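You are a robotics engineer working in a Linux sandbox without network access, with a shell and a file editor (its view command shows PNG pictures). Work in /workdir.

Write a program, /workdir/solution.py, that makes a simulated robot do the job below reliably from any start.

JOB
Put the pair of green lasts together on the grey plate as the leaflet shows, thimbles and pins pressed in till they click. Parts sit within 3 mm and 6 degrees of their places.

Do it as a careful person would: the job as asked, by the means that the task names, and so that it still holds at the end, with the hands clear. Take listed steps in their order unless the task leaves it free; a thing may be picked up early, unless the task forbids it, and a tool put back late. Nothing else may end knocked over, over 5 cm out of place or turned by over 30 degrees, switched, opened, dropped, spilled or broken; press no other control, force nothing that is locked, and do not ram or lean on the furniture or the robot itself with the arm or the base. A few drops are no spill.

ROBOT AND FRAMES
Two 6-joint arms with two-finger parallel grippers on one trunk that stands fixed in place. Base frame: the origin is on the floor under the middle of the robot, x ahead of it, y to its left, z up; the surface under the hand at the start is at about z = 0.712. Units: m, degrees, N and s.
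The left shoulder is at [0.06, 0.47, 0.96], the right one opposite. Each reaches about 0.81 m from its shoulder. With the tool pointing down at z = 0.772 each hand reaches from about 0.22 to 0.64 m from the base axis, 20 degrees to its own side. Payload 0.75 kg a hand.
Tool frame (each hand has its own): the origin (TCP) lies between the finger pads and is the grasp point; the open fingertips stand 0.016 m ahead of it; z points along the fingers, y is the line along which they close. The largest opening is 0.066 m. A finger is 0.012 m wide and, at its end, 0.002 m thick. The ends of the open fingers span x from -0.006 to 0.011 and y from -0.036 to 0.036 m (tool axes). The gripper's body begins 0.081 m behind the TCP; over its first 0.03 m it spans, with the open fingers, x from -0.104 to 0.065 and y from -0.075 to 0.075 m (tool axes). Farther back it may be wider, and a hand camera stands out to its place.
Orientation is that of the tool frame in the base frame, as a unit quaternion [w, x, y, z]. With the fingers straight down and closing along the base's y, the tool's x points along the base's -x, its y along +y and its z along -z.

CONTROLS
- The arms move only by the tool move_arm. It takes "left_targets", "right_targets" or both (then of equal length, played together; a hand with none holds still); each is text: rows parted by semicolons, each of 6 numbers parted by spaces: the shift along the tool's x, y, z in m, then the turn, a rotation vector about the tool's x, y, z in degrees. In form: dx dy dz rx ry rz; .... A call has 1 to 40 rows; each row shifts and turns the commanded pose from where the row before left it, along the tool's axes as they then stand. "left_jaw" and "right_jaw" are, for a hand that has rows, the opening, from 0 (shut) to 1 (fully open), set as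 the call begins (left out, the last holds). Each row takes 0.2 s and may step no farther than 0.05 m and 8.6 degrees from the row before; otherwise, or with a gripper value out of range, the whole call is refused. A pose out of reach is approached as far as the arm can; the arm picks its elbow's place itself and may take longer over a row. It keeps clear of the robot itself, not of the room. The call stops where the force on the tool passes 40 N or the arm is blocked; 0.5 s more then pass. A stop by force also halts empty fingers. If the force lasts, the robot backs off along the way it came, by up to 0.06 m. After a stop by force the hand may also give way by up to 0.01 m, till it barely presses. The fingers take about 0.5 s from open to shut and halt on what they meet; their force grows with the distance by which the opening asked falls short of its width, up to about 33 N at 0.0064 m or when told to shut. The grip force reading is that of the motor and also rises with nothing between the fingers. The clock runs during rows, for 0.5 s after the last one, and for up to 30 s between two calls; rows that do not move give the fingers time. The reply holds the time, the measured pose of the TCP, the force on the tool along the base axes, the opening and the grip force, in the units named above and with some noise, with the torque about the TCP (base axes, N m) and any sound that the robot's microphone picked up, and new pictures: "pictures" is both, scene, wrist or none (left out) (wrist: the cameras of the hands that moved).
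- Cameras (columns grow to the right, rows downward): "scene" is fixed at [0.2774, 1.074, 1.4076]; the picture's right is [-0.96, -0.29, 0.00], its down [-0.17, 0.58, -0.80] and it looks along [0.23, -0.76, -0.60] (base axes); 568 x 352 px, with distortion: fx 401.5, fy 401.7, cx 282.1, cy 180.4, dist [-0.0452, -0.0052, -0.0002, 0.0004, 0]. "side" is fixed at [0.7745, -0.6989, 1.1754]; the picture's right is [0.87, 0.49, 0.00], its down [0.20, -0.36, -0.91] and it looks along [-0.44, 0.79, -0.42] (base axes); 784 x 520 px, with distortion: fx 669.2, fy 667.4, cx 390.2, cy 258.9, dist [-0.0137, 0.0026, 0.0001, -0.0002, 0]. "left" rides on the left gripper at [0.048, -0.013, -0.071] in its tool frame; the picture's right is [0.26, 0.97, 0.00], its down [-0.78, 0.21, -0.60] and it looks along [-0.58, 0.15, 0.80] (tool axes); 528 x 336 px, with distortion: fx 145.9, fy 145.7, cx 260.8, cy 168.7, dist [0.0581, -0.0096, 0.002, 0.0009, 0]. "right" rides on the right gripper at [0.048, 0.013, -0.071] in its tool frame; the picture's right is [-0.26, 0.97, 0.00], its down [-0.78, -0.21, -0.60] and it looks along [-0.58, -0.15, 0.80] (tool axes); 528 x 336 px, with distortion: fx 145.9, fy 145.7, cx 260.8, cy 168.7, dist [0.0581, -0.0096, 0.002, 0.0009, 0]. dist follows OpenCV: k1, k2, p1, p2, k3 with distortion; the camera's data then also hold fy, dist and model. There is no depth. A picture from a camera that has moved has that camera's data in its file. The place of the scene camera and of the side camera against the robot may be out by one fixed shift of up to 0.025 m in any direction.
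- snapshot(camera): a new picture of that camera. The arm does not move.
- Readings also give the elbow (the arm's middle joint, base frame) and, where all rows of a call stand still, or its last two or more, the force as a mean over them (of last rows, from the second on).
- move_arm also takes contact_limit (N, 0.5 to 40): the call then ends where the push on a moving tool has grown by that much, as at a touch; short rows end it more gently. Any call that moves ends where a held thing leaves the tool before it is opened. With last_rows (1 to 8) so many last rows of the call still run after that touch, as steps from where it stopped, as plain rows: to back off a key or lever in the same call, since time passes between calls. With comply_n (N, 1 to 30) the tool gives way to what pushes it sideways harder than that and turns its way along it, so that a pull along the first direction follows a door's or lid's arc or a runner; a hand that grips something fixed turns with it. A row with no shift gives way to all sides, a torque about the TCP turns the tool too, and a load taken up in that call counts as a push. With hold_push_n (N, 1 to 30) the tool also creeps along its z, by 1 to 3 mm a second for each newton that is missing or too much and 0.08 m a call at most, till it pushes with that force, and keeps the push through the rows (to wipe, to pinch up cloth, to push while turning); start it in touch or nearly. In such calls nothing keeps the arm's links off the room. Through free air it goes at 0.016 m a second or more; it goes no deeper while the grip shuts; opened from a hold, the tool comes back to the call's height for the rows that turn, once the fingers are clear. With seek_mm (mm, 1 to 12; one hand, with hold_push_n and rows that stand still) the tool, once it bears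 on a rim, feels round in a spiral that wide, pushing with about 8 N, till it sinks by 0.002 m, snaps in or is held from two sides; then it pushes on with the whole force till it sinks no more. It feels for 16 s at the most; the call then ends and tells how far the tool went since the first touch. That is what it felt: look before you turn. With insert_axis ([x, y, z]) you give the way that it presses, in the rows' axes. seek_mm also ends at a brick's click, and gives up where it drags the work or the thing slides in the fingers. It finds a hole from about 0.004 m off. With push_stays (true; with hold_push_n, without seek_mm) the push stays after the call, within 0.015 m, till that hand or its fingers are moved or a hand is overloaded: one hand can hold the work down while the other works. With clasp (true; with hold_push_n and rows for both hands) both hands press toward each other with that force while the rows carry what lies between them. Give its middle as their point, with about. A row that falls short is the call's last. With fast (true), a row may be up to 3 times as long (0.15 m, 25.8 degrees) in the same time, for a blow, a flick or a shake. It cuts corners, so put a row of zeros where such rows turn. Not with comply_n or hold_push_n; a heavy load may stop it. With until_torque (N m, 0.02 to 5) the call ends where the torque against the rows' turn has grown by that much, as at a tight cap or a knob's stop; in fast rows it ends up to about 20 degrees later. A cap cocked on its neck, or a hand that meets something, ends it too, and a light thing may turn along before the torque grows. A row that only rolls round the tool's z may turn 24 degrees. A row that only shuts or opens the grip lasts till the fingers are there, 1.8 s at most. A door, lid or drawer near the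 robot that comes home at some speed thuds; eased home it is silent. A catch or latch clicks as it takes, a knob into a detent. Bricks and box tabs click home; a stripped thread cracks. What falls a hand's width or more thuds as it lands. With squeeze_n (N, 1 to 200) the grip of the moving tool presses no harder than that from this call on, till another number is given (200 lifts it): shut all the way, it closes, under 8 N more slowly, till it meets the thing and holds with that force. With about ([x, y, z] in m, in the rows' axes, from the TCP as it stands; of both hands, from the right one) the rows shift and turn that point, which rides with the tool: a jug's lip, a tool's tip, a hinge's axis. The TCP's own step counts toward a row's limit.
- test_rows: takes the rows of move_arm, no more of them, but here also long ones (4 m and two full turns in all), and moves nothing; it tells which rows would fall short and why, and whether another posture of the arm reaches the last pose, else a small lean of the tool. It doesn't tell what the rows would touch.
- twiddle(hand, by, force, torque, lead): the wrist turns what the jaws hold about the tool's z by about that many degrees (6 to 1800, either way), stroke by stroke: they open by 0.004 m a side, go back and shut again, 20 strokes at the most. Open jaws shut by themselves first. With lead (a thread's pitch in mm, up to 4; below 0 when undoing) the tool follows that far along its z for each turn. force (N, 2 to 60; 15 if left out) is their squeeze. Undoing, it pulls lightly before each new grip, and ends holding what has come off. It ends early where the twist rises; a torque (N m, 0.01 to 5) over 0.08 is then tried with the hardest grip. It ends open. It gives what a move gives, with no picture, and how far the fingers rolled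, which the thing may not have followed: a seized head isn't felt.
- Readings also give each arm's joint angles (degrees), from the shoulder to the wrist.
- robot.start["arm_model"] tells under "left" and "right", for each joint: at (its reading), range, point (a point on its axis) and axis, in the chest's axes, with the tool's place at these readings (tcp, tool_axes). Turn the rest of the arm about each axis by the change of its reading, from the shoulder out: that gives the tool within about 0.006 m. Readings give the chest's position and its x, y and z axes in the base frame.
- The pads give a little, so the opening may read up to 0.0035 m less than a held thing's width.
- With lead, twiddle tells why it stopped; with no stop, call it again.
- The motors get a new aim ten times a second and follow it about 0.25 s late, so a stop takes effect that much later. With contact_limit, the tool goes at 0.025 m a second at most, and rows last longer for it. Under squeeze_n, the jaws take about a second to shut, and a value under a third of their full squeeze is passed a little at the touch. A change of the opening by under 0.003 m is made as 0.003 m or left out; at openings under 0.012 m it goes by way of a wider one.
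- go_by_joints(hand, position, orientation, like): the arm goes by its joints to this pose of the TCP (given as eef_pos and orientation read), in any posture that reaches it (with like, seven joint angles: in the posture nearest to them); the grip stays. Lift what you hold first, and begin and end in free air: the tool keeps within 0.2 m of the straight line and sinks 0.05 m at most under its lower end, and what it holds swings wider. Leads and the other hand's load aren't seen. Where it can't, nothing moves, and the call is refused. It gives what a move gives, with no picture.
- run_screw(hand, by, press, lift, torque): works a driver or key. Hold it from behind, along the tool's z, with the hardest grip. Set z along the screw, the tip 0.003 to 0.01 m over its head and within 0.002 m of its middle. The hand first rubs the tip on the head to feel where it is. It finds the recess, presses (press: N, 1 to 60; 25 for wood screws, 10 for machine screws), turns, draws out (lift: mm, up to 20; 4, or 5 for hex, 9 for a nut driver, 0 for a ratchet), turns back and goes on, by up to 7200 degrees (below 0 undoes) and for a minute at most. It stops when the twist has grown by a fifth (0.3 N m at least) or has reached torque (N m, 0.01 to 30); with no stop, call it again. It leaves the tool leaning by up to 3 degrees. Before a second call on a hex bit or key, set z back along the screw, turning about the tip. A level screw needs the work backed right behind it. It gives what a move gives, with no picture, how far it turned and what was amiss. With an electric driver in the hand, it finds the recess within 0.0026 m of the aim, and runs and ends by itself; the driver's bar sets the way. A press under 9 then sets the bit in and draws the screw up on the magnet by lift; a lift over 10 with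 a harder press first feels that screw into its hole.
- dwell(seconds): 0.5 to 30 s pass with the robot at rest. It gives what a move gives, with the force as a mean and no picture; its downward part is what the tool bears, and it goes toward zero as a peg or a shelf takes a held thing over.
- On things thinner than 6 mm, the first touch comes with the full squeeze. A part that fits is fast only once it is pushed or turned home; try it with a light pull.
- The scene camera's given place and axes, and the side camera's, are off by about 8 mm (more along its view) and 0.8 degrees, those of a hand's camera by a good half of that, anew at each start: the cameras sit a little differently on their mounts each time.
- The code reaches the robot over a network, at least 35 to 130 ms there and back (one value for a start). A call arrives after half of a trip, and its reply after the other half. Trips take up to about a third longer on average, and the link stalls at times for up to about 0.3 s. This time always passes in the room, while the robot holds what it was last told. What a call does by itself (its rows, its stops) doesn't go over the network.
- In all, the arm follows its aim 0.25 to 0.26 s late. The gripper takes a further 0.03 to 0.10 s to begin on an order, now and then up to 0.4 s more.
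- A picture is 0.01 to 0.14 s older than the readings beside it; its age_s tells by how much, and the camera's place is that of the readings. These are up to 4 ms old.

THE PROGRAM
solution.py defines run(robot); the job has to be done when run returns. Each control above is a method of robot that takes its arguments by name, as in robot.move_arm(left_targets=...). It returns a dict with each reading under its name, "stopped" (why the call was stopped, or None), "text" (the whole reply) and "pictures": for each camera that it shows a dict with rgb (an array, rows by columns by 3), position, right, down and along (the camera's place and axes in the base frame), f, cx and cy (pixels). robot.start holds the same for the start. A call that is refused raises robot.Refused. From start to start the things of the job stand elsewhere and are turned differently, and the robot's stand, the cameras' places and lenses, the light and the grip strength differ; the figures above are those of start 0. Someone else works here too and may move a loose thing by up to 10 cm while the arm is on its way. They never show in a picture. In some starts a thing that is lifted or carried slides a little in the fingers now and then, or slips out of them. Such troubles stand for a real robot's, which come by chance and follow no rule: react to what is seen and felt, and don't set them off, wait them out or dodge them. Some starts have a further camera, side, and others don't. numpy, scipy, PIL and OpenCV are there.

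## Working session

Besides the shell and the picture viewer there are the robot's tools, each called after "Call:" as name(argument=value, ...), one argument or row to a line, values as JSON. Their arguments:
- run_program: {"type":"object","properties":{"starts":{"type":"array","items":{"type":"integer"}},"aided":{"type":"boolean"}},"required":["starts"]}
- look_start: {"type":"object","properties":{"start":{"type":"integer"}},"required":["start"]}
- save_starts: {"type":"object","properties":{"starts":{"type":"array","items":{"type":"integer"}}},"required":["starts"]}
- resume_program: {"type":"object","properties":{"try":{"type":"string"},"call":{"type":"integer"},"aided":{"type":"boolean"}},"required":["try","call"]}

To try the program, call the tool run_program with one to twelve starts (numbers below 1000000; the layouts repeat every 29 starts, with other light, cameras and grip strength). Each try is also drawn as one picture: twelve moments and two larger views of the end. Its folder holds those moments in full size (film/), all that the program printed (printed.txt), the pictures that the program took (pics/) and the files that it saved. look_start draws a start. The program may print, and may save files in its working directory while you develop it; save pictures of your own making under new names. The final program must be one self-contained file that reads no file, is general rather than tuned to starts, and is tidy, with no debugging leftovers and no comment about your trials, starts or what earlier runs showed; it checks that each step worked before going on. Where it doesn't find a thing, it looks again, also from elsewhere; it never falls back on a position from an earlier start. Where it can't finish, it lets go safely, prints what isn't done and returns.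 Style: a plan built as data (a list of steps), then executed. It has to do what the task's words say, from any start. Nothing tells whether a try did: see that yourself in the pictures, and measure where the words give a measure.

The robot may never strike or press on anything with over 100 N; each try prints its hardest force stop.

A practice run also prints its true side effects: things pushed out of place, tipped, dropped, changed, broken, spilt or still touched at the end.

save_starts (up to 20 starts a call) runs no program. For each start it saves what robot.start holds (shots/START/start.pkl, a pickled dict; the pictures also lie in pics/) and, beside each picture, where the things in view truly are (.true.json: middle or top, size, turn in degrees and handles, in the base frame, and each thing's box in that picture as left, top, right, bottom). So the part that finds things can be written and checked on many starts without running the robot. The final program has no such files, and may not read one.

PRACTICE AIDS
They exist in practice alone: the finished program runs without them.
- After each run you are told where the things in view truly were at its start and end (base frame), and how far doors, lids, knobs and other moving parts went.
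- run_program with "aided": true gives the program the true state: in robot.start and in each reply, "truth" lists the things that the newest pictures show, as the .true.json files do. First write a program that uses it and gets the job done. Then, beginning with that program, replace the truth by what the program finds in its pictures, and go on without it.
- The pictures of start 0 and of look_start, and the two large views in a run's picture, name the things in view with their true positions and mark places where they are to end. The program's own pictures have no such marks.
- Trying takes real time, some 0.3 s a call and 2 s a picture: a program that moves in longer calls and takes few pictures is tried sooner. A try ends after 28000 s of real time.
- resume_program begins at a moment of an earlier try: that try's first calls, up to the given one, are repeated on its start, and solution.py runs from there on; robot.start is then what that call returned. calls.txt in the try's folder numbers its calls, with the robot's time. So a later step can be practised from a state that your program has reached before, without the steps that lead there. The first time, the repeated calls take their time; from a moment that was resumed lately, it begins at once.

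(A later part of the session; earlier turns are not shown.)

View /workdir/tmp/scene0.png

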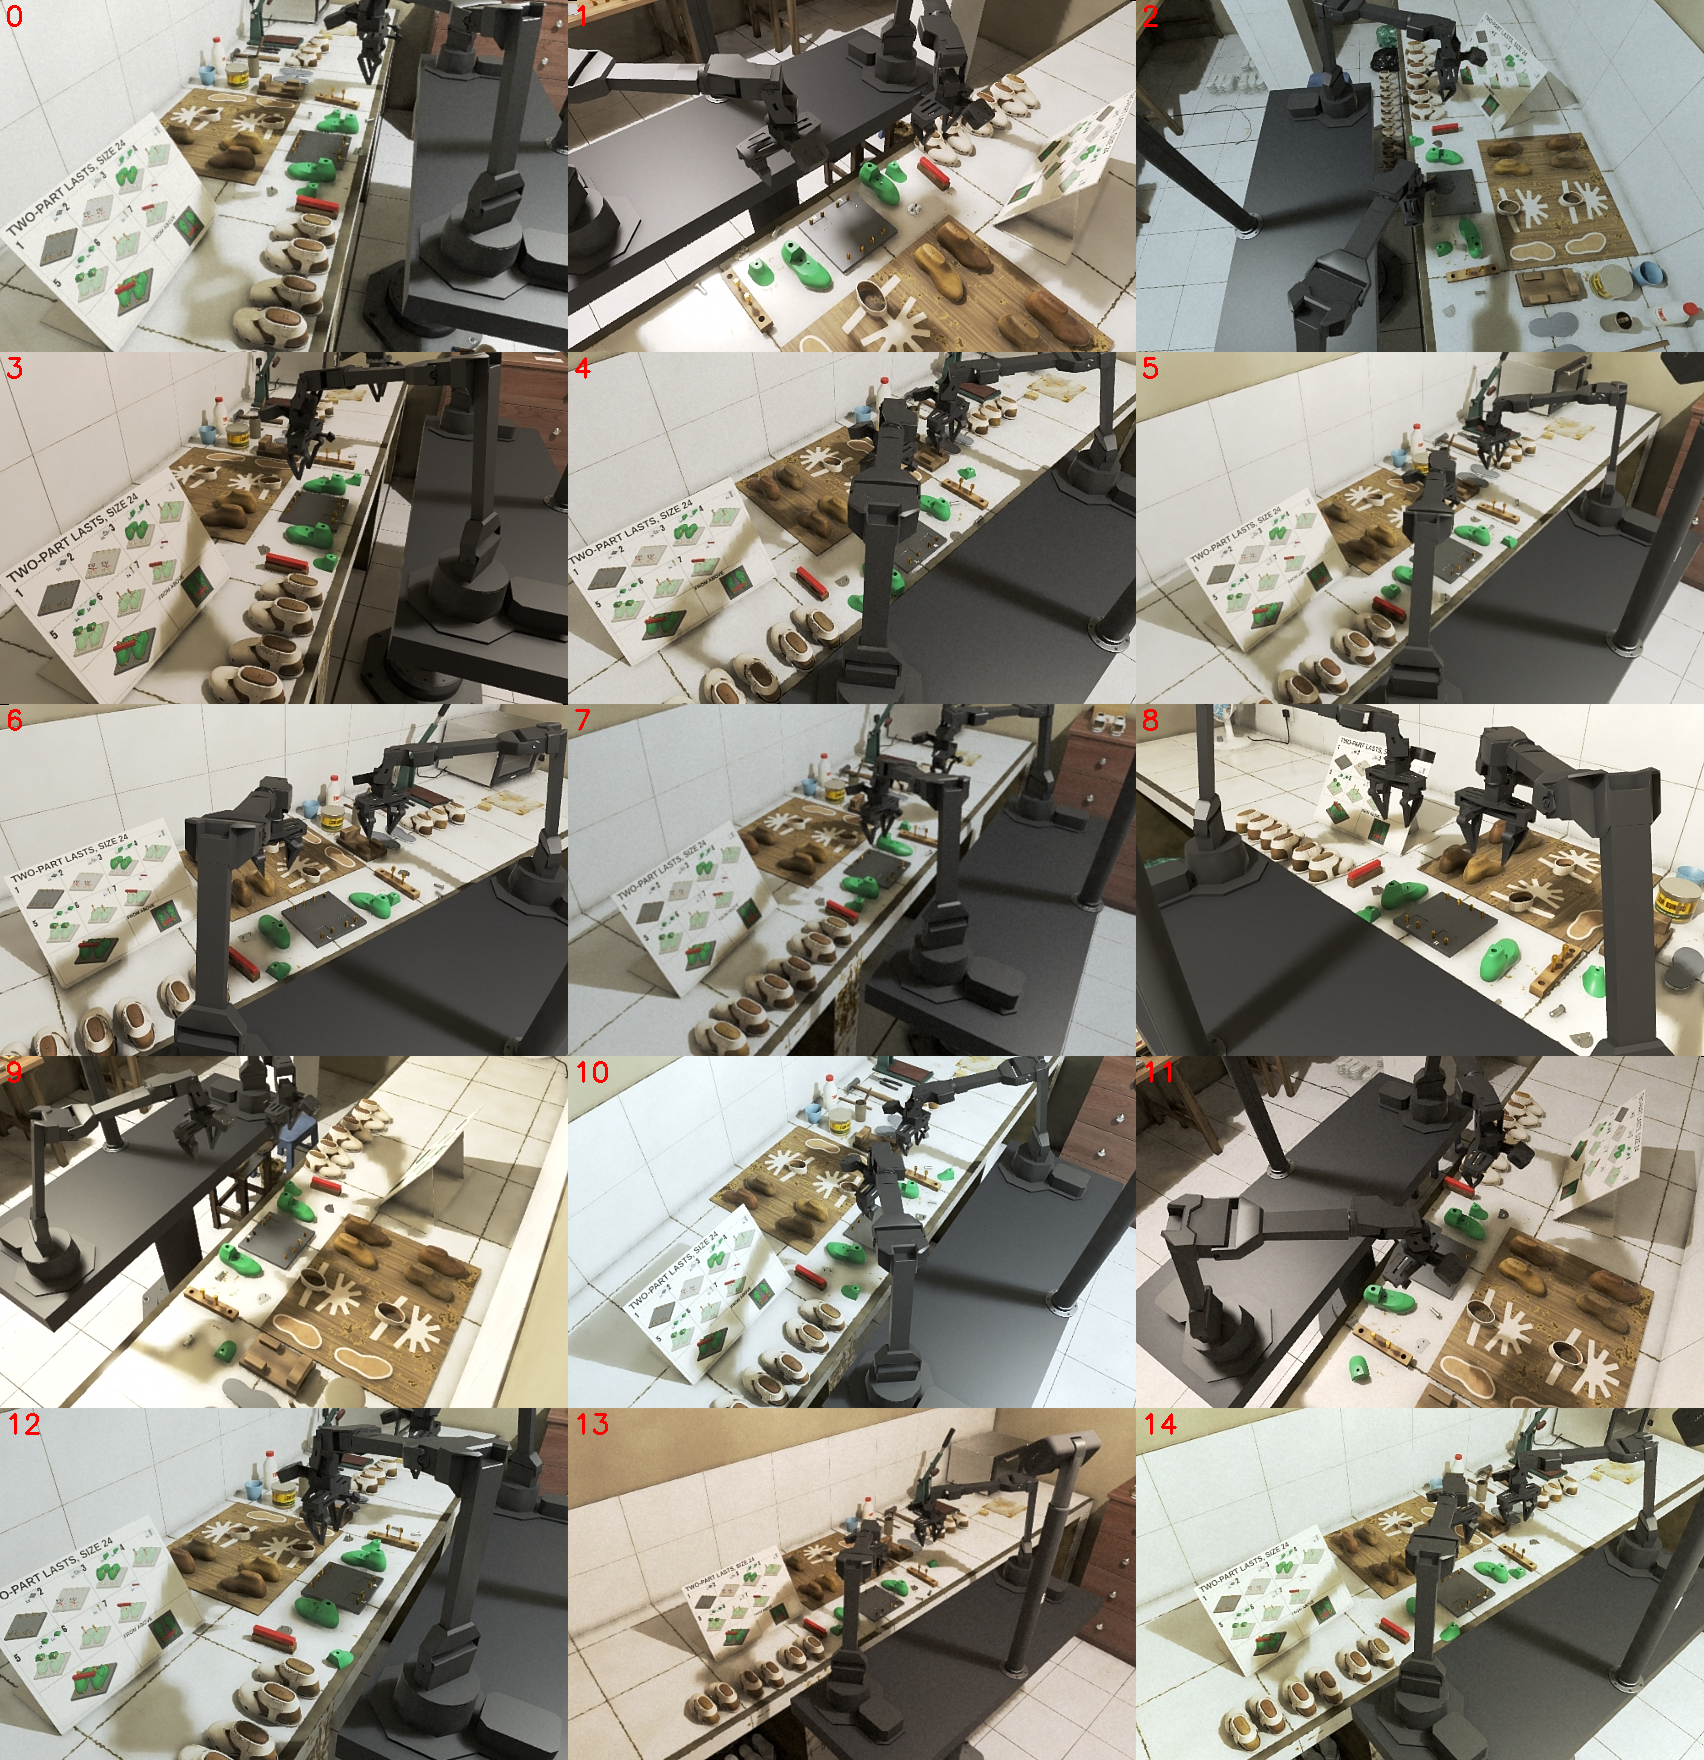

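```bash
cd /workdir; mkdir -p dev; cat > dev/base.py <<'E'
import pickle, time
import numpy as np, cv2
from scipy.spatial.transform import Rotation as Rot
np.set_printoptions(precision=4, suppress=True, linewidth=160)

def quat_R(q): return Rot.from_quat([q[1], q[2], q[3], q[0]]).as_matrix()
def rv(v): return Rot.from_rotvec(np.radians(v)).as_matrix()
def logR(R): return np.degrees(Rot.from_matrix(R).as_rotvec())
DOWN = np.diag([-1., 1., -1.])
def down(yaw=0., pitch=0.): return rv([0, 0, yaw]) @ DOWN @ rv([0, pitch, 0])
LOG = []
def keep(tag, r):
    LOG.append((tag, r))
def dump(name='log.pkl'):
    pickle.dump(LOG, open(name, 'wb'))

class Arm:
    def __init__(s, robot, side):
        s.robot, s.side = robot, side
        s.take(robot.start)
        s.cp, s.cR = s.p.copy(), s.R.copy()
    def take(s, r):
        s.r = r
        s.p = np.array(r[s.side + '_eef_pos']); s.R = quat_R(r[s.side + '_orientation'])
    def rows(s, p, R, step=0.03, turn=7., n=None):
        w = logR(s.cR.T @ R)
        if n is None: n = int(max(1, np.ceil(np.linalg.norm(p - s.cp) / step), np.ceil(np.linalg.norm(w) / turn)))
        out = []; Rk = s.cR
        for k in range(n):
            out.append(np.r_[Rk.T @ (p - s.cp) / n, w / n]); Rk = Rk @ rv(w / n)
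        return out
    def go(s, p, R, jaw=None, still=1, tag='', step=0.03, turn=7., **kw):
        p = np.array(p, float)
        rows = s.rows(p, R, step, turn) + [np.zeros(6)] * still
        a = {s.side + '_targets': '; '.join(' '.join(f'{v:.5f}' for v in r) for r in rows)}
        if jaw is not None: a[s.side + '_jaw'] = jaw
        r = s.robot.move_arm(**a, **kw)
        s.cp, s.cR = p, R; s.take(r); r['cmd'] = (s.side, p, R); keep(tag, r)
        print(tag, s.side, 'cmd', p, 'err mm', (s.p - p) * 1e3, 'rot', logR(s.R @ R.T).round(1), 'F', r[s.side + '_ft_force'], 'op', r[s.side + '_opening'], r['stopped'])
        return r
    def snap(s, tag='', cam=None):
        r = s.robot.snapshot(camera=cam or s.side); keep(tag, r); return r
E
cat > dev/e1.py <<'E'
def run(robot):
    keep('start', robot.start)
    L, R = Arm(robot, 'left'), Arm(robot, 'right')
    z = 0.712
    def look(a, x, y, h, yaw=0, pitch=0, tag=''):
        a.go([x, y, z + h], down(yaw, pitch), tag=tag, pictures='wrist')
    look(R, .40, -.25, .2, tag='r')
    look(L, .40, .10, .15, tag='plate')
    look(L, .38, .06, .08, tag='plate')
    look(L, .38, .03, .06, tag='plate')
    look(L, .42, .16, .12, tag='body')
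    look(L, .44, .24, .10, tag='block')
    look(L, .40, .31, .10, tag='tie')
    look(L, .535, .26, .08, tag='heel')
    look(L, .535, .26, .03, tag='heel')
    look(L, .45, .45, .25, 20, tag='leaf')
    look(L, .52, .55, .22, 20, tag='leaf')
    look(R, .41, -.12, .11, tag='rbody')
    look(R, .457, -.2, .10, tag='rblock')
    look(R, .533, -.18, .06, tag='thimble')
    look(R, .45, -.31, .11, tag='rack')
    dump()
E
cat dev/base.py dev/e1.py > solution.py
```

```text
(no output)
```

Call:
run_program(
  starts=[0],
  aided=true,
)

```text
start 0: the program ran to its end; ended at 26 s after 15 calls; force stops 0; side effects: none; picture: runs/004_start0/film.png
truly, at the start (base frame, m): heel plate middle [0.535, 0.26, 0.718], turned 24.0 degrees; left last body middle [0.449, 0.161, 0.744], turned 1.0 degrees; left instep block middle [0.445, 0.239, 0.727], turned 3.0 degrees; heel plate middle [0.333, -0.005, 0.718], turned -8.0 degrees; right last body middle [0.422, -0.118, 0.744], turned 1.0 degrees; right instep block middle [0.457, -0.199, 0.727], turned 1.0 degrees; pair tie middle [0.4, 0.308, 0.734], turned -2.0 degrees; steel thimble middle [0.533, -0.179, 0.719], turned 14.0 degrees; brass pin middle [0.437, -0.306, 0.745], turned -101.0 degrees; steel thimble middle [0.324, -0.207, 0.719], turned 143.0 degrees; brass pin middle [0.48, -0.314, 0.745], turned -101.0 degrees; pairing plate middle [0.454, 0.02, 0.727], turned -90.0 degrees; pin rack middle [0.459, -0.31, 0.723], turned -101.0 degrees; tie rest middle [0.4, 0.308, 0.723], turned -2.0 degrees; heel strap middle [0.356, 0.404, 0.765], turned to 0.0 degrees (shut 0.0, open 150.0); right shoe last middle [0.407, 0.403, 0.748], turned -2.0 degrees
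truly, at the end (base frame, m): heel plate middle [0.535, 0.26, 0.718], turned 24.0 degrees; left last body middle [0.507, 0.16, 0.744], turned 1.0 degrees; left instep block middle [0.445, 0.239, 0.727], turned 3.0 degrees; heel plate middle [0.333, -0.005, 0.718], turned -8.0 degrees; right last body middle [0.422, -0.118, 0.744], turned 1.0 degrees; right instep block middle [0.457, -0.199, 0.727], turned 1.0 degrees; pair tie middle [0.4, 0.308, 0.734], turned -2.0 degrees; steel thimble middle [0.533, -0.179, 0.719], turned 14.0 degrees; brass pin middle [0.437, -0.306, 0.745], turned -101.0 degrees; steel thimble middle [0.324, -0.207, 0.719], turned 143.0 degrees; brass pin middle [0.48, -0.314, 0.745], turned -101.0 degrees; pin rack middle [0.459, -0.31, 0.723], turned -101.0 degrees; left shoe last middle [0.407, 0.484, 0.748], turned 0.0 degrees; right shoe last middle [0.4, 0.589, 0.748], turned -2.0 degrees; heel strap middle [0.356, 0.485, 0.765], turned to 0.0 degrees (shut 0.0, open 150.0); right lasted sandal middle [0.4, 0.587, 0.747], turned -2.0 degrees
truly, parts that move: heel strap turns from 0 (shut) to 150 (open) degrees: 0 at the start, 0 to 0 on the way, 0 at the end; heel strap turns from 0 (shut) to 150 (open) degrees: 0 at the start, 0 to 0 on the way, 0 at the end; heel strap turns from 0 (shut) to 150 (open) degrees: 0 at the start, 0 to 0 on the way, 0 at the end
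r right cmd [ 0.4   -0.25   0.912] err mm [-1.6  1.8 -5.6] rot [-0.1  0.8  0. ] F [5.4, 2.9, 0.5] op 0.0659 None
plate left cmd [0.4   0.1   0.862] err mm [-4.3  1.2  4.8] rot [ 0.1  0.3 -0.1] F [-4.5, 4.3, 0.8] op 0.0659 None
plate left cmd [0.38  0.06  0.792] err mm [-0.2  2.5  2.9] rot [ 0.1  0.3 -0.1] F [-3.8, 5.8, 1.4] op 0.0659 None
plate left cmd [0.38  0.03  0.772] err mm [2.1 0.6 3.1] rot [-0.2  0.  -0.1] F [-4.5, 7.5, 1.5] op 0.0659 None
body left cmd [0.42  0.16  0.832] err mm [-1.1 -2.9 -9.6] rot [0.8 1.  0.1] F [5.6, -5.3, -3.9] op 0.0659 None
block left cmd [0.44  0.24  0.812] err mm [ -1.9  -3.6 -10.5] rot [0.6 1.3 0. ] F [5.7, -4.3, -2.4] op 0.0659 None
tie left cmd [0.4   0.31  0.812] err mm [ 0.  -2.8 -6.4] rot [0.2 1.1 0. ] F [5.3, -3.2, -2.4] op 0.0659 None
heel left cmd [0.535 0.26  0.792] err mm [-3.5 -0.7  4. ] rot [-0.5 -0.1  0.1] F [-7.1, 2.7, 1.4] op 0.0659 None
heel left cmd [0.535 0.26  0.742] err mm [-2.9  0.1  3.7] rot [-0.2  0.3  0. ] F [-7.4, 2.3, 3.0] op 0.0659 None
leaf left cmd [0.45  0.45  0.962] err mm [ -1.   -2.1 -10.3] rot [-0.6  1.5  0. ] F [1.7, -1.8, -3.1] op 0.0659 None
leaf left cmd [0.52  0.55  0.932] err mm [-1.5 -4.1 -1.3] rot [-0.8  0.1  0. ] F [-7.0, -2.2, -1.3] op 0.0659 None
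rbody right cmd [ 0.41  -0.12   0.822] err mm [-0.3 -0.6  4.6] rot [0.3 0.1 0. ] F [-5.7, -6.1, 1.5] op 0.0659 None
rblock right cmd [ 0.457 -0.2    0.812] err mm [-2.4  2.  -4.9] rot [-0.3  1.   0. ] F [4.4, 3.6, -0.8] op 0.0659 None
thimble right cmd [ 0.533 -0.18   0.772] err mm [-1.9  3.8  5.1] rot [0.5 0.  0. ] F [-9.1, -5.9, 1.9] op 0.0659 None
rack right cmd [ 0.45  -0.31   0.822] err mm [-1.7  2.6 -9.7] rot [-0.1  1.6  0. ] F [6.5, 2.8, -2.6] op 0.0659 None
```

```bash
cd /workdir; ls runs/004_start0 runs/004_start0/pics; cat runs/004_start0/calls.txt | cut -c1-200; cat > dev/mont.py <<'E'
import sys,cv2,numpy as np,os
# usage: mont.py out ncols scale files...
out,n,sc=sys.argv[1],int(sys.argv[2]),float(sys.argv[3])
ims=[]
for f in sys.argv[4:]:
    crop=None
    if '@' in f: f,c=f.split('@'); crop=list(map(int,c.split(',')))
    i=cv2.imread(f)
    if crop: i=i[crop[1]:crop[3],crop[0]:crop[2]]
    i=cv2.resize(i,None,fx=sc,fy=sc,interpolation=cv2.INTER_CUBIC if sc>1 else cv2.INTER_AREA)
    cv2.putText(i,os.path.basename(f)[:-4],(4,14),0,0.45,(0,0,255),1); ims.append(i)
h=max(i.shape[0] for i in ims); w=max(i.shape[1] for i in ims)
ims=[cv2.copyMakeBorder(i,0,h-i.shape[0],0,w-i.shape[1],0) for i in ims]
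while len(ims)%n: ims.append(np.zeros_like(ims[0]))
cv2.imwrite(out,np.vstack([np.hstack(ims[i:i+n]) for i in range(0,len(ims),n)]))
E
python3 dev/mont.py tmp/a.png 3 1 $(ls runs/004_start0/pics/*.png | grep -v 000_)
```

```text
runs/004_start0:
calls.txt
film
film.png
log.pkl
pics
printed.txt
solution.py

runs/004_start0/pics:
000_left.json
000_left.png
000_right.json
000_right.png
000_scene.json
000_scene.png
000_side.json
000_side.png
001_right.json
001_right.png
002_left.json
002_left.png
003_left.json
003_left.png
005_left.json
005_left.png
006_left.json
006_left.png
007_left.json
007_left.png
008_left.json
008_left.png
010_left.json
010_left.png
011_left.json
011_left.png
012_left.json
012_left.png
014_left.json
014_left.png
015_right.json
015_right.png
016_right.json
016_right.png
018_right.json
018_right.png
019_right.json
019_right.png
1 2.0 s move_arm
2 4.2 s move_arm
3 5.6 s move_arm
4 6.8 s move_arm
5 8.6 s move_arm
6 10.0 s move_arm
7 11.4 s move_arm
8 13.2 s move_arm
9 14.3 s move_arm
10 17.3 s move_arm
11 19.1 s move_arm
12 21.1 s move_arm
13 22.7 s move_arm
14 24.1 s move_arm
15 26.1 s move_arm
```

View /workdir/tmp/a.png

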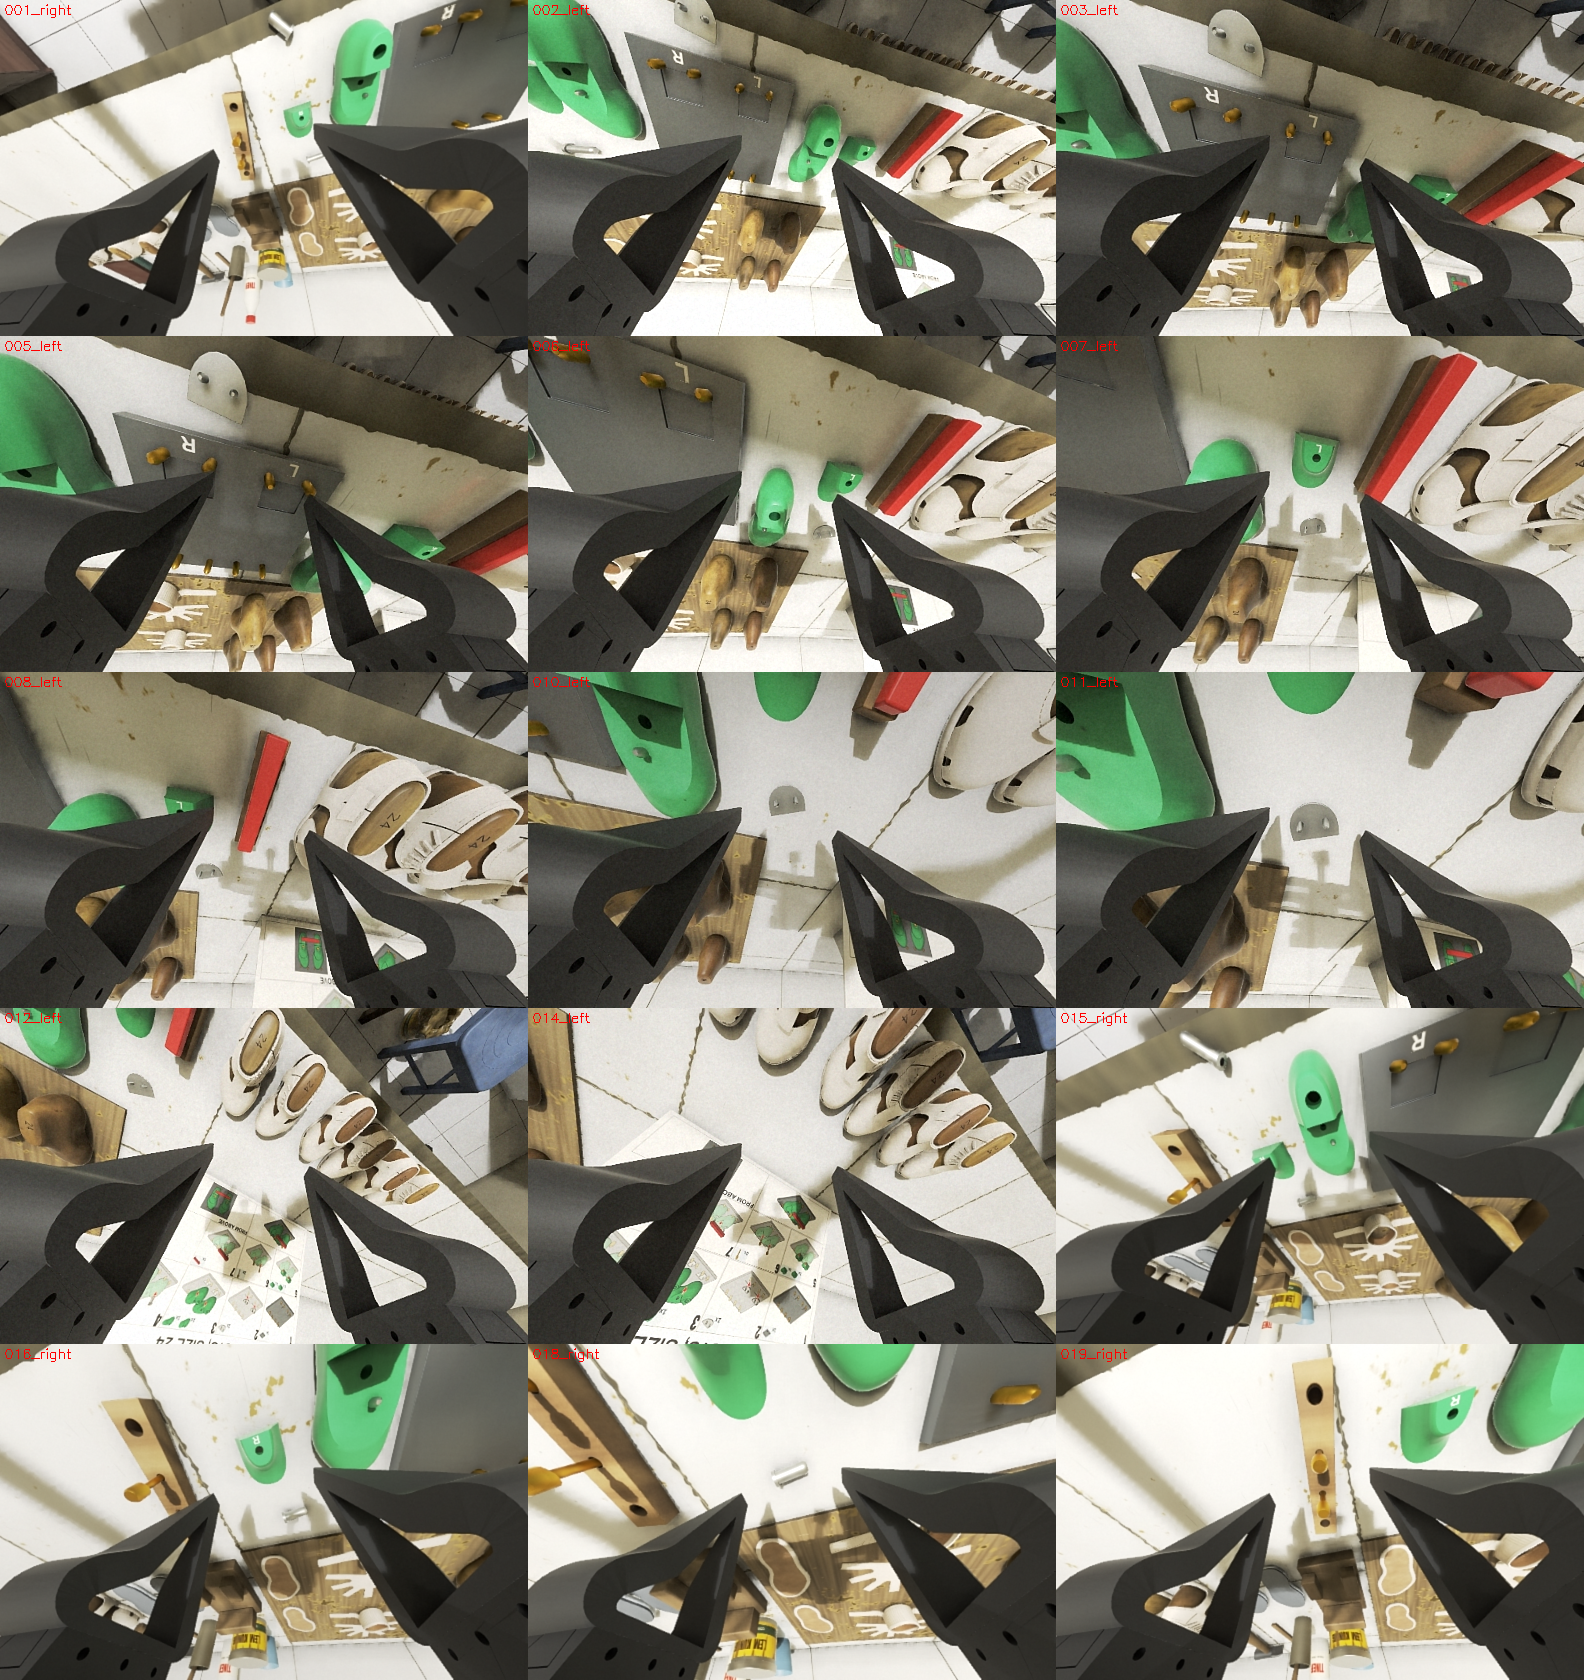

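```bash
cd /workdir; cat >> dev/base.py <<'E'

def cam_K(p): return np.array([[p['f'], 0, p['cx']], [0, p['fy'], p['cy']], [0, 0, 1.]])
def cam_R(p):
    u, _, vt = np.linalg.svd(np.array([p['right'], p['down'], p['along']]).T); return u @ vt
def rays(p, uv):
    n = cv2.undistortPointsIter(np.array(uv, float).reshape(-1, 1, 2), cam_K(p), np.array(p['dist'], float), None, None, (3, 50, 1e-9)).reshape(-1, 2)
    return np.c_[n, np.ones(len(n))]
def on_plane(p, uv, z):
    d = rays(p, uv) @ cam_R(p).T; c = np.array(p['position'])
    return c + d * ((z - c[2]) / d[:, 2:])
E
cat > tmp/t.py <<'E'
import sys; sys.path.insert(0,'dev')
from base import *
d=pickle.load(open('shots/0/start.pkl','rb')); p=d['pictures']['scene']
b=on_plane(p,[[118,352],[218,211]],0.712); print(b)
from scipy.optimize import least_squares
e=(b[1]-b[0])/np.linalg.norm(b[1]-b[0]); r=rays(p,[[152,112]])[0]@cam_R(p).T
t=((b[1]-p['position'])@e)/(r@e); top=p['position']+t*r; print(top, top-b[1], np.cross(e,top-b[1])/np.linalg.norm(top-b[1]))
L=pickle.load(open('runs/004_start0/log.pkl','rb'))
print(L[3][1]['text']); print(L[3][1].keys()); print(L[3][1]['truth'])
for tag,r in L[1:4]:
  for c,p in r['pictures'].items():
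    R=quat_R(r[c+'_orientation']); print(c,R.T@(p['position']-r[c+'_eef_pos']), (R.T@cam_R(p)).T, p['age_s'])
E
python3 tmp/t.py
```

```text
[[0.6827 0.7854 0.712 ]
 [0.6656 0.3664 0.712 ]]
[0.808  0.3606 0.9761] [ 0.1424 -0.0058  0.2641] [-0.8793  0.036   0.475 ]
time: 5.6
left_eef_pos: [0.3798, 0.0625, 0.7949]
left_orientation: [-0.003, 0.001, 1.0, 0.001]
left_ft_force: [-3.8, 5.8, 1.4]
left_wrist_torque: [0.13, 0.12, 0.0]
left_opening: 0.0659
left_grip_force: 0.0
left_joint angles: [51.8, 44.5, 0.0, 72.9, 0.2, 63.0, 51.6]
left_elbow: [0.216, 0.271, 1.1319]
right_eef_pos: [0.3984, -0.2482, 0.9064]
right_orientation: [-0.007, 0.0, 1.0, -0.001]
right_ft_force: [5.1, 3.7, 0.1]
right_wrist_torque: [-0.12, 0.1, -0.02]
right_opening: 0.0659
right_grip_force: 0.1
right_joint angles: [33.1, 15.1, 0.0, 100.1, 0.4, 65.5, 32.8]
right_elbow: [0.1739, -0.396, 1.234]
left joints allow a turn about the tool's z of: [220.0, -120.0]
chest position: [-0.0001, 0.0001, 0.9601]
chest axes: [[1.0, 0.0, 0.0], [0.0, 1.0, 0.0], [0.0, 0.0, 1.0]]
dict_keys(['stopped', 'text', 'time', 'left_eef_pos', 'left_orientation', 'left_ft_force', 'left_wrist_torque', 'left_opening', 'left_grip_force', 'left_joint angles', 'left_elbow', 'right_eef_pos', 'right_orientation', 'right_ft_force', 'right_wrist_torque', 'right_opening', 'right_grip_force', 'right_joint angles', 'right_elbow', "left joints allow a turn about the tool's z of", 'chest position', 'chest axes', 'truth', 'pictures', 'cmd'])
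[{'name': 'heel plate', 'centre': [0.535, 0.26, 0.718], 'size': [0.032, 0.04, 0.013], 'yaw': 24.0, 'tilt': 0, 'foot_top_z': [0.712, 0.725]}, {'name': 'left last body', 'centre': [0.507, 0.16, 0.744], 'size': [0.145, 0.06, 0.063], 'yaw': 1.0, 'tilt': 0, 'foot_top_z': [0.712, 0.775]}, {'name': 'left instep block', 'centre': [0.445, 0.239, 0.727], 'size': [0.062, 0.047, 0.031], 'yaw': 3.0, 'tilt': 0, 'foot_top_z': [0.712, 0.743]}, {'name': 'heel plate', 'centre': [0.333, -0.005, 0.718], 'size': [0.032, 0.04, 0.013], 'yaw': -8.0, 'tilt': 0, 'foot_top_z': [0.712, 0.725]}, {'name': 'right last body', 'centre': [0.422, -0.118, 0.744], 'size': [0.145, 0.06, 0.063], 'yaw': 1.0, 'tilt': 0, 'foot_top_z': [0.712, 0.775]}, {'name': 'right instep block', 'centre': [0.457, -0.199, 0.727], 'size': [0.062, 0.047, 0.031], 'yaw': 1.0, 'tilt': 0, 'foot_top_z': [0.712, 0.743]}, {'name': 'pair tie', 'centre': [0.4, 0.308, 0.734], 'size': [0.108, 0.016, 0.036], 'yaw': -2.0, 'tilt': 0, 'foot_top_z': [0.716, 0.752]}, {'name': 'steel thimble', 'centre': [0.533, -0.179, 0.719], 'size': [0.016, 0.016, 0.032], 'yaw': 14.0, 'tilt': 86, 'foot_top_z': [0.707, 0.73]}, {'name': 'brass pin', 'centre': [0.437, -0.306, 0.745], 'size': [0.013, 0.013, 0.059], 'yaw': -101.0, 'tilt': 0, 'foot_top_z': [0.716, 0.775]}, {'name': 'steel thimble', 'centre': [0.324, -0.207, 0.719], 'size': [0.016, 0.016, 0.032], 'yaw': 143.0, 'tilt': 86, 'foot_top_z': [0.707, 0.73]}, {'name': 'brass pin', 'centre': [0.48, -0.314, 0.745], 'size': [0.013, 0.013, 0.059], 'yaw': -101.0, 'tilt': 0, 'foot_top_z': [0.716, 0.775]}, {'name': 'pairing plate', 'centre': [0.454, 0.02, 0.727], 'size': [0.18, 0.176, 0.03], 'yaw': -90.0, 'tilt': 0, 'foot_top_z': [0.712, 0.742]}, {'name': 'pin rack', 'centre': [0.459, -0.31, 0.723], 'size': [0.03, 0.17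, 0.022], 'yaw': -101.0, 'tilt': 0, 'foot_top_z': [0.712, 0.734]}, {'name': 'tie rest', 'centre': [0.4, 0.308, 0.723], 'size': [0.11, 0.026, 0.022], 'yaw': -2.0, 'tilt': 0, 'foot_top_z': [0.712, 0.734]}, {'name': 'left shoe last', 'centre': [0.69, 0.089, 0.749], 'size': [0.145, 0.06, 0.063], 'yaw': -3.0, 'tilt': 0, 'foot_top_z': [0.718, 0.781]}, {'name': 'right shoe last', 'centre': [0.685, 0.181, 0.749], 'size': [0.145, 0.06, 0.063], 'yaw': 3.0, 'tilt': 0, 'foot_top_z': [0.718, 0.781]}]
right [ 0.0485  0.0124 -0.0705] [[-0.2551  0.9669  0.0011]
 [-0.7757 -0.204  -0.5972]
 [-0.5772 -0.1533  0.8021]] 0.041
left [ 0.0472 -0.0118 -0.0718] [[ 0.2566  0.9665  0.0017]
 [-0.7749  0.2068 -0.5973]
 [-0.5776  0.152   0.802 ]] 0.025
left [ 0.0472 -0.0117 -0.0717] [[ 0.2566  0.9665  0.001 ]
 [-0.775   0.2063 -0.5974]
 [-0.5776  0.1525  0.8019]] 0.041
```

```bash
cd /workdir; which gcc cc g++ clang; python3 -c "import numba" ; cat > tmp/t.py <<'E'
import sys; sys.path.insert(0,'dev')
from base import *
L=pickle.load(open('runs/004_start0/log.pkl','rb'))
st=L[0][1]
def fk(m,q,chest):
    R=np.eye(3); t=np.zeros(3)
    for i in (0,1,3,4,5,6):
        Ri=rv(np.array(m['axis'][i])/np.linalg.norm(m['axis'][i])*(q[i]-m['at'][i])); p=np.array(m['point'][i])
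        t=t+R@(p-Ri@p); R=R@Ri
    return R@np.array(m['tcp'])+t+chest, R@np.array(m['tool_axes']).T
for side in('left','right'):
  m=st['arm_model'][side]
  z=np.zeros(7)
  print('zero',fk(m,z,0))
  R=np.eye(3); t=np.zeros(3)
  for i in (0,1,3,4,5,6):
        print(i,R@np.array(m['point'][i])+t,R@np.array(m['axis'][i]))
        Ri=rv(np.array(m['axis'][i])/np.linalg.norm(m['axis'][i])*(0-m['at'][i])); p=np.array(m['point'][i])
        t=t+R@(p-Ri@p); R=R@Ri
  for tag,r in L[::2]:
    p,R=fk(m,r[side+'_joint angles'],np.array([0,0,.96]))
    print(side,(p-r[side+'_eef_pos'])*1e3,logR(R@quat_R(r[side+'_orientation']).T), r['chest position'])
E
python3 tmp/t.py
```

```text
zero (array([0.1193, 0.47  , 0.7998]), array([[ 1.    ,  0.0008, -0.0009],
       [-0.0008,  1.    , -0.    ],
       [ 0.0009,  0.    ,  1.    ]]))
0 [ 0.06    0.47   -0.0481] [ 0.  0. -1.]
1 [0.06 0.47 0.  ] [-0.0001  1.      0.    ]
3 [0.1195 0.47   0.3   ] [-0.0001  1.      0.    ]
4 [0.1196 0.47   0.5   ] [ 0.0001  0.     -1.    ]
5 [0.1195 0.4701 0.6   ] [-0.  1.  0.]
6 [0.1195 0.47   0.7048] [ 0.0001  0.     -1.    ]
left [-0.0337 -0.1564  0.4508] [-0.0605 -0.0501  0.0632] [-0.0001, 0.0001, 0.9601]
left [-0.0552  0.3816 -0.4649] [0.0502 0.0159 0.0335] [-0.0001, 0.0001, 0.9601]
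left [-0.0722  0.1105 -0.5576] [0.0368 0.039  0.0472] [-0.0001, 0.0001, 0.9601]
left [ 0.0553  0.0203 -0.0547] [0.0047 0.0941 0.127 ] [-0.0001, 0.0001, 0.9601]
left [0.6613 0.1658 0.5024] [-0.0288 -0.1588 -0.0773] [-0.0001, 0.0001, 0.9601]
left [ 0.0405 -0.2525 -0.2929] [-0.0538  0.0672 -0.0466] [-0.0001, 0.0001, 0.9601]
left [ 0.2628  0.3068 -0.582 ] [-0.0616  0.0126  0.0493] [-0.0001, 0.0001, 0.9601]
left [ 0.2628  0.2068 -0.482 ] [-0.0616  0.0126  0.0493] [-0.0001, 0.0001, 0.9601]
zero (array([ 0.1194, -0.47  ,  0.7997]), array([[ 1.    , -0.0008, -0.0009],
       [ 0.0009,  1.    , -0.    ],
       [ 0.0008,  0.    ,  1.    ]]))
0 [ 0.06  -0.47  -0.048] [0. 0. 1.]
1 [ 0.06 -0.47  0.  ] [0. 1. 0.]
3 [ 0.1195 -0.4701  0.3   ] [0. 1. 0.]
4 [ 0.1195 -0.47    0.5   ] [-0. -0.  1.]
5 [ 0.1195 -0.47    0.6   ] [ 0.  1. -0.]
6 [ 0.1195 -0.47    0.7048] [-0.0001 -0.      1.    ]
right [-0.1703  0.2546  0.3055] [ 0.0278 -0.0738  0.0518] [-0.0001, 0.0001, 0.9601]
right [-0.0283  0.285   0.334 ] [ 0.0412 -0.0673  0.083 ] [-0.0001, 0.0001, 0.9601]
right [-0.0283  0.285   0.334 ] [ 0.0412 -0.0673  0.083 ] [-0.0001, 0.0001, 0.9601]
right [-0.0283  0.285   0.334 ] [ 0.0412 -0.0673  0.083 ] [-0.0001, 0.0001, 0.9601]
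right [ 0.3588 -0.2059  0.334 ] [ 0.0411 -0.0674 -0.017 ] [-0.0001, 0.0001, 0.9601]
right [ 0.3588 -0.2059  0.334 ] [ 0.0411 -0.0674 -0.017 ] [-0.0001, 0.0001, 0.9601]
right [ 0.1107 -0.3182 -0.1829] [-0.0877  0.086  -0.0325] [-0.0001, 0.0001, 0.9601]
right [-0.0737 -0.2432 -0.0335] [-0.0884  0.0587  0.0999] [-0.0001, 0.0001, 0.9601]which: no gcc in (/usr/local/sbin:/usr/local/bin:/usr/sbin:/usr/bin:/sbin:/bin)
which: no cc in (/usr/local/sbin:/usr/local/bin:/usr/sbin:/usr/bin:/sbin:/bin)
which: no g++ in (/usr/local/sbin:/usr/local/bin:/usr/sbin:/usr/bin:/sbin:/bin)
which: no clang in (/usr/local/sbin:/usr/local/bin:/usr/sbin:/usr/bin:/sbin:/bin)
Traceback (most recent call last):
  File "<string>", line 1, in <module>
    import numba
ModuleNotFoundError: No module named 'numba'
```

```bash
cd /workdir; cat >> dev/base.py <<'E'

LIM = np.array([[-175, 175], [-104, 70], [2, 178], [-175, 175], [-105, 126], [-175, 175.]])
def Rz(a): return rv([0, 0, a])
def Ry(a): return rv([0, a, 0])
def shoulder(side): return np.array([0.06, 0.47 if side == 'left' else -0.47, 0.96])
def fk(side, q):
    s = -1 if side == 'left' else 1
    R = Rz(s * q[0]) @ Ry(q[1]); p = shoulder(side) + R @ [0.0595, 0, 0.3]
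    R = R @ Ry(q[2]); p = p + R @ [0, 0, 0.3]
    R = R @ Rz(s * q[3]) @ Ry(q[4]) @ Rz(s * q[5])
    return p + R @ [0, 0, 0.1998], R
def ik(side, p, R, margin=3):
    s = -1 if side == 'left' else 1
    w = p - R[:, 2] * 0.1998 - shoulder(side)
    a = np.degrees(np.arctan2(w[1], w[0])); r = np.hypot(w[0], w[1]); d = np.linalg.norm(w)
    l1 = np.hypot(0.0595, 0.3); o = np.degrees(np.arctan2(0.0595, 0.3))
    c = (d * d - l1 * l1 - 0.09) / (2 * l1 * 0.3)
    if abs(c) > 0.995: return None
    e = np.arccos(c)
    sh = np.degrees(np.arctan2(r, w[2]) - np.arctan2(0.3 * np.sin(e), l1 + 0.3 * np.cos(e))) - o
    el = np.degrees(e) + o
    M = (Rz(a) @ Ry(sh + el)).T @ R
    q = np.array([s * a, sh, el, s * np.degrees(np.arctan2(M[1, 2], M[0, 2])), np.degrees(np.arccos(np.clip(M[2, 2], -1, 1))), s * np.degrees(np.arctan2(M[2, 1], -M[2, 0]))])
    if np.any(q < LIM[:, 0] + margin) or np.any(q > LIM[:, 1] - margin) or q[4] < 12: return None
    return q
def joints(r, side): return np.delete(np.array(r[side + '_joint angles']), 2)

def path(a, poses, jaw=None, still=1, tag='', **kw):
    rows = []
    for p, R in poses:
        rows += a.rows(p, R, 0.04, 8.); a.cp, a.cR = p, R
    rows += [np.zeros(6)] * still
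    for i in range(0, len(rows), 40):
        arg = {a.side + '_targets': '; '.join(' '.join(f'{v:.5f}' for v in r) for r in rows[i:i + 40])}
        if jaw is not None: arg[a.side + '_jaw'] = jaw
        if i + 40 >= len(rows): arg.update(kw)
        r = a.robot.move_arm(**arg)
        if r['stopped']: print('STOP', r['stopped'])
    a.take(r); r['cmd'] = (a.side, a.cp, a.cR); keep(tag, r)
    print(tag, a.side, 'cmd', a.cp, 'err mm', (a.p - a.cp) * 1e3, 'rot', logR(a.R @ a.cR.T).round(1), 'F', r[a.side + '_ft_force'], 'op', r[a.side + '_opening'], joints(r, a.side), r['stopped'])
    return r
def travel(a, p, R, top=0.87, **kw):
    q0, q1 = ik(a.side, a.cp, a.cR, 0), ik(a.side, p, R)
    if q1 is None: return None
    p0 = np.r_[a.cp[:2], max(a.cp[2], top)]; p1 = np.r_[p[:2], max(p[2], top)]
    n = int(max(1, np.ceil(np.abs(q1 - q0).max() / 5.5), np.ceil(np.linalg.norm(p1 - p0) / 0.04)))
    poses = [(p0, a.cR)] + [(p0 + (p1 - p0) * k / n, fk(a.side, q0 + (q1 - q0) * k / n)[1]) for k in range(1, n + 1)] + [(p, R)]
    return path(a, poses, **kw)
def view_pose(side, t, az, tilt, d):
    R = down(az, -tilt) @ Ry(-6)
    z = down(az, -tilt)[:, 2]
    c = np.array(t) - d * z
    return c - R @ [0.048, -0.013 if side == 'left' else 0.013, -0.071], R
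E
cat > dev/e2.py <<'E'
def run(robot):
    keep('start', robot.start)
    L, R = Arm(robot, 'left'), Arm(robot, 'right')
    z = 0.712
    travel(R, np.array([.35, -.4, .95]), down())
    n = np.array([-0.8793, 0.036, 0.475]); u = np.array([0.1424, -0.0058, 0.2641]); u /= np.linalg.norm(u); e = np.cross(u, n)
    b = np.array([0.674, 0.576, 0.712])
    for v in (0.215, 0.135):
        for w in (-0.15, -0.05, 0.05, 0.15):
            t = b + u * v + np.array([0, w, 0])
            p, Rr = view_pose('left', t, 0, 58, 0.125)
            print(travel(L, p, Rr, tag='leaf', pictures='wrist') is None)
    for w in (-0.12, 0.12):
        p, Rr = view_pose('left', b + u * 0.05 + np.array([0, w, 0]), 0, 45, 0.135)
        print(travel(L, p, Rr, tag='leaf', pictures='wrist') is None)
    travel(L, np.array([.40, .35, .95]), down())
    def scan(a, t, name, views):
        for az, tilt, d in views:
            p, Rr = view_pose(a.side, t, az, tilt, d)
            if travel(a, p, Rr, tag=name, pictures='wrist', top=0.83) is None: print('skip', name, az, tilt)
    V = lambda d: [(0, 5, d), (0, 40, d), (-45, 55, d), (-90, 55, d), (-135, 40, d), (-180, 25, d), (90, 35, d), (45, 50, d)]
    M = lambda d: [(-a, b, c) for a, b, c in V(d)]
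    scan(L, [.454, .02, .725], 'plate', V(.19) + [(0, 5, .14), (-90, 5, .17), (-160, 5, .17), (60, 5, .17)])
    scan(L, [.40, .055, .725], 'pocket', [(0, 5, .105), (-90, 40, .11), (-170, 20, .115)])
    scan(L, [.445, .239, .73], 'lblock', V(.135))
    scan(L, [.535, .26, .715], 'heel', V(.125)[:4])
    travel(L, np.array([.35, .4, .95]), down())
    scan(R, [.454, .02, .725], 'plate', M(.19) + [(0, 5, .14), (90, 5, .17), (160, 5, .17), (-60, 5, .17)])
    scan(R, [.422, -.118, .745], 'rbody', M(.15))
    scan(R, [.533, -.179, .72], 'thimble', M(.12)[:4])
    scan(R, [.459, -.31, .745], 'pins', M(.13)[:4])
    dump()
E
cat dev/base.py dev/e2.py > solution.py
```

```text
(no output)
```

Call:
run_program(
  starts=[0],
)

```text
start 0: the program ran to its end; ended at 266 s after 54 calls; force stops 0; side effects: none; picture: runs/005_start0/film.png
truly, at the start (base frame, m): heel plate middle [0.535, 0.26, 0.718], turned 24.0 degrees; left last body middle [0.449, 0.161, 0.744], turned 1.0 degrees; left instep block middle [0.445, 0.239, 0.727], turned 3.0 degrees; heel plate middle [0.333, -0.005, 0.718], turned -8.0 degrees; right last body middle [0.422, -0.118, 0.744], turned 1.0 degrees; right instep block middle [0.457, -0.199, 0.727], turned 1.0 degrees; pair tie middle [0.4, 0.308, 0.734], turned -2.0 degrees; steel thimble middle [0.533, -0.179, 0.719], turned 14.0 degrees; brass pin middle [0.437, -0.306, 0.745], turned -101.0 degrees; steel thimble middle [0.324, -0.207, 0.719], turned 143.0 degrees; brass pin middle [0.48, -0.314, 0.745], turned -101.0 degrees; pairing plate middle [0.454, 0.02, 0.727], turned -90.0 degrees; pin rack middle [0.459, -0.31, 0.723], turned -101.0 degrees; tie rest middle [0.4, 0.308, 0.723], turned -2.0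 degrees; heel strap middle [0.356, 0.404, 0.765], turned to 0.0 degrees (shut 0.0, open 150.0); right shoe last middle [0.407, 0.403, 0.748], turned -2.0 degrees
truly, at the end (base frame, m): heel plate middle [0.535, 0.26, 0.718], turned 24.0 degrees; left last body middle [0.449, 0.161, 0.744], turned 1.0 degrees; left instep block middle [0.406, 0.253, 0.727], turned 4.0 degrees; heel plate middle [0.333, -0.005, 0.718], turned -8.0 degrees; right last body middle [0.422, -0.118, 0.744], turned 1.0 degrees; right instep block middle [0.457, -0.199, 0.727], turned 1.0 degrees; pair tie middle [0.4, 0.308, 0.734], turned -2.0 degrees; steel thimble middle [0.533, -0.179, 0.719], turned 14.0 degrees; brass pin middle [0.437, -0.306, 0.745], turned -101.0 degrees; steel thimble middle [0.324, -0.207, 0.719], turned 143.0 degrees; brass pin middle [0.48, -0.314, 0.745], turned -101.0 degrees; pin rack middle [0.459, -0.31, 0.723], turned -101.0 degrees; heel strap middle [0.356, 0.404, 0.765], turned to 0.0 degrees (shut 0.0, open 150.0); heel strap middle [0.356, 0.485, 0.765], turned to 0.0 degrees (shut 0.0, open 150.0); right shoe last middle [0.407, 0.403, 0.748], turned -2.0 degrees; left shoe last middle [0.407, 0.484, 0.748], turned 0.0 degrees
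truly, parts that move: heel strap turns from 0 (shut) to 150 (open) degrees: 0 at the start, 0 to 0 on the way, 0 at the end; heel strap turns from 0 (shut) to 150 (open) degrees: 0 at the start, 0 to 0 on the way, 0 at the end; heel strap turns from 0 (shut) to 150 (open) degrees: 0 at the start, 0 to 0 on the way, 0 at the end
 35
skip plate -45 50
skip plate 0 5
skip plate 90 5
skip plate 160 5
skip plate -60 5
rbody right cmd [ 0.4696 -0.131   0.8339] err mm [ -2.0922  -2.9    -15.9925] rot [-1.   1.6 -0.2] F [6.9, 6.0, -2.0] op 0.0659 [42.2 40.1 76.9 -8.4 57.  46.4] None
rbody right cmd [ 0.41   -0.131   0.8451] err mm [  0.6014  -2.     -10.6142] rot [-1.   0.6 -0.3] F [3.6, 5.1, -3.6] op 0.0659 [ 58.5  28.5 108.7 -70.7  40.7 114.2] None
skip rbody 45 55
rbody right cmd [ 0.435  -0.1555  0.8386] err mm [ -1.6      2.2039 -10.7967] rot [0.1 1.9 0.5] F [5.1, 2.3, -4.3] op 0.0659 [  20.6   36.4  107.3   86.3   56.  -135.6] None
rbody right cmd [ 0.4397 -0.1173  0.8451] err mm [ 2.9213 -0.3061  3.8858] rot [ 0.6 -0.3 -0.3] F [-8.4, -4.7, 1.0] op 0.0659 [  27.3   50.1   63.4   43.8   85.2 -119.2] None
rbody right cmd [ 0.4077 -0.105   0.8448] err mm [2.219  0.4    3.4909] rot [ 0.3 -0.  -0.3] F [-9.0, -8.0, 1.1] op 0.0659 [  38.8   57.6   42.2   19.7  104.2 -140.1] None
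skip rbody -90 35
rbody right cmd [ 0.3922 -0.1065  0.8415] err mm [  0.8426  -3.5578 -15.1092] rot [-1.4  1.  -0.4] F [4.2, 9.3, -3.4] op 0.0659 [ 65.5  52.3  69.7 -50.5  88.3 126.2] None
thimble right cmd [ 0.5832 -0.192   0.779 ] err mm [1.7931 5.2    2.7933] rot [ 0.8 -0.3  0.3] F [-0.1, 0.7, 2.4] op 0.0659 [30.  55.  55.6 -5.6 59.3 32.1] None
thimble right cmd [ 0.5403 -0.192   0.7971] err mm [3.4178 3.8    7.2671] rot [ 0.9 -0.5 -0. ] F [0.0, 0.6, 2.2] op 0.0659 [ 39.5  38.2  98.2 -81.8  27.3 110.8] None
thimble right cmd [ 0.533  -0.1973  0.7964] err mm [-0.4499 -0.8652  0.1106] rot [0.4 0.4 0.1] F [-4.2, -2.7, 4.0] op 0.0659 [  22.8   38.9  112.2  144.5   35.4 -160.6] None
thimble right cmd [ 0.546  -0.1919  0.7964] err mm [-0.6     2.8294  2.4106] rot [0.6 0.1 0.2] F [-6.7, -0.6, 2.9] op 0.0659 [  12.2   52.7   79.4   74.9   63.1 -125.2] None
pins right cmd [ 0.5083 -0.323   0.814 ] err mm [-0.0353  1.5    -3.6686] rot [0.5 0.7 0. ] F [4.9, 1.2, -0.4] op 0.0659 [19.6 29.8 98.  -4.5 42.4 22.7] None
pins right cmd [ 0.4599 -0.323   0.8298] err mm [ 0.0457  1.6    -8.8933] rot [-0.1  0.8 -0. ] F [4.1, 3.2, -5.5] op 0.0659 [  30.    18.9  132.2 -118.7   24.   143. ] None
pins right cmd [ 0.4533 -0.3341  0.8271] err mm [ 0.3423  1.6271 -4.2252] rot [ 0.8  0.9 -0. ] F [2.8, 0.1, -2.8] op 0.0659 [   2.6   25.2  137.3  127.7   49.  -162.8] None
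pins right cmd [ 0.472  -0.3311  0.8271] err mm [1.1    1.9209 2.3748] rot [ 0.5 -0.4 -0.1] F [-5.5, -0.2, 1.8] op 0.0659 [  -4.8   37.4  104.9   68.5   70.4 -140.1] None
```

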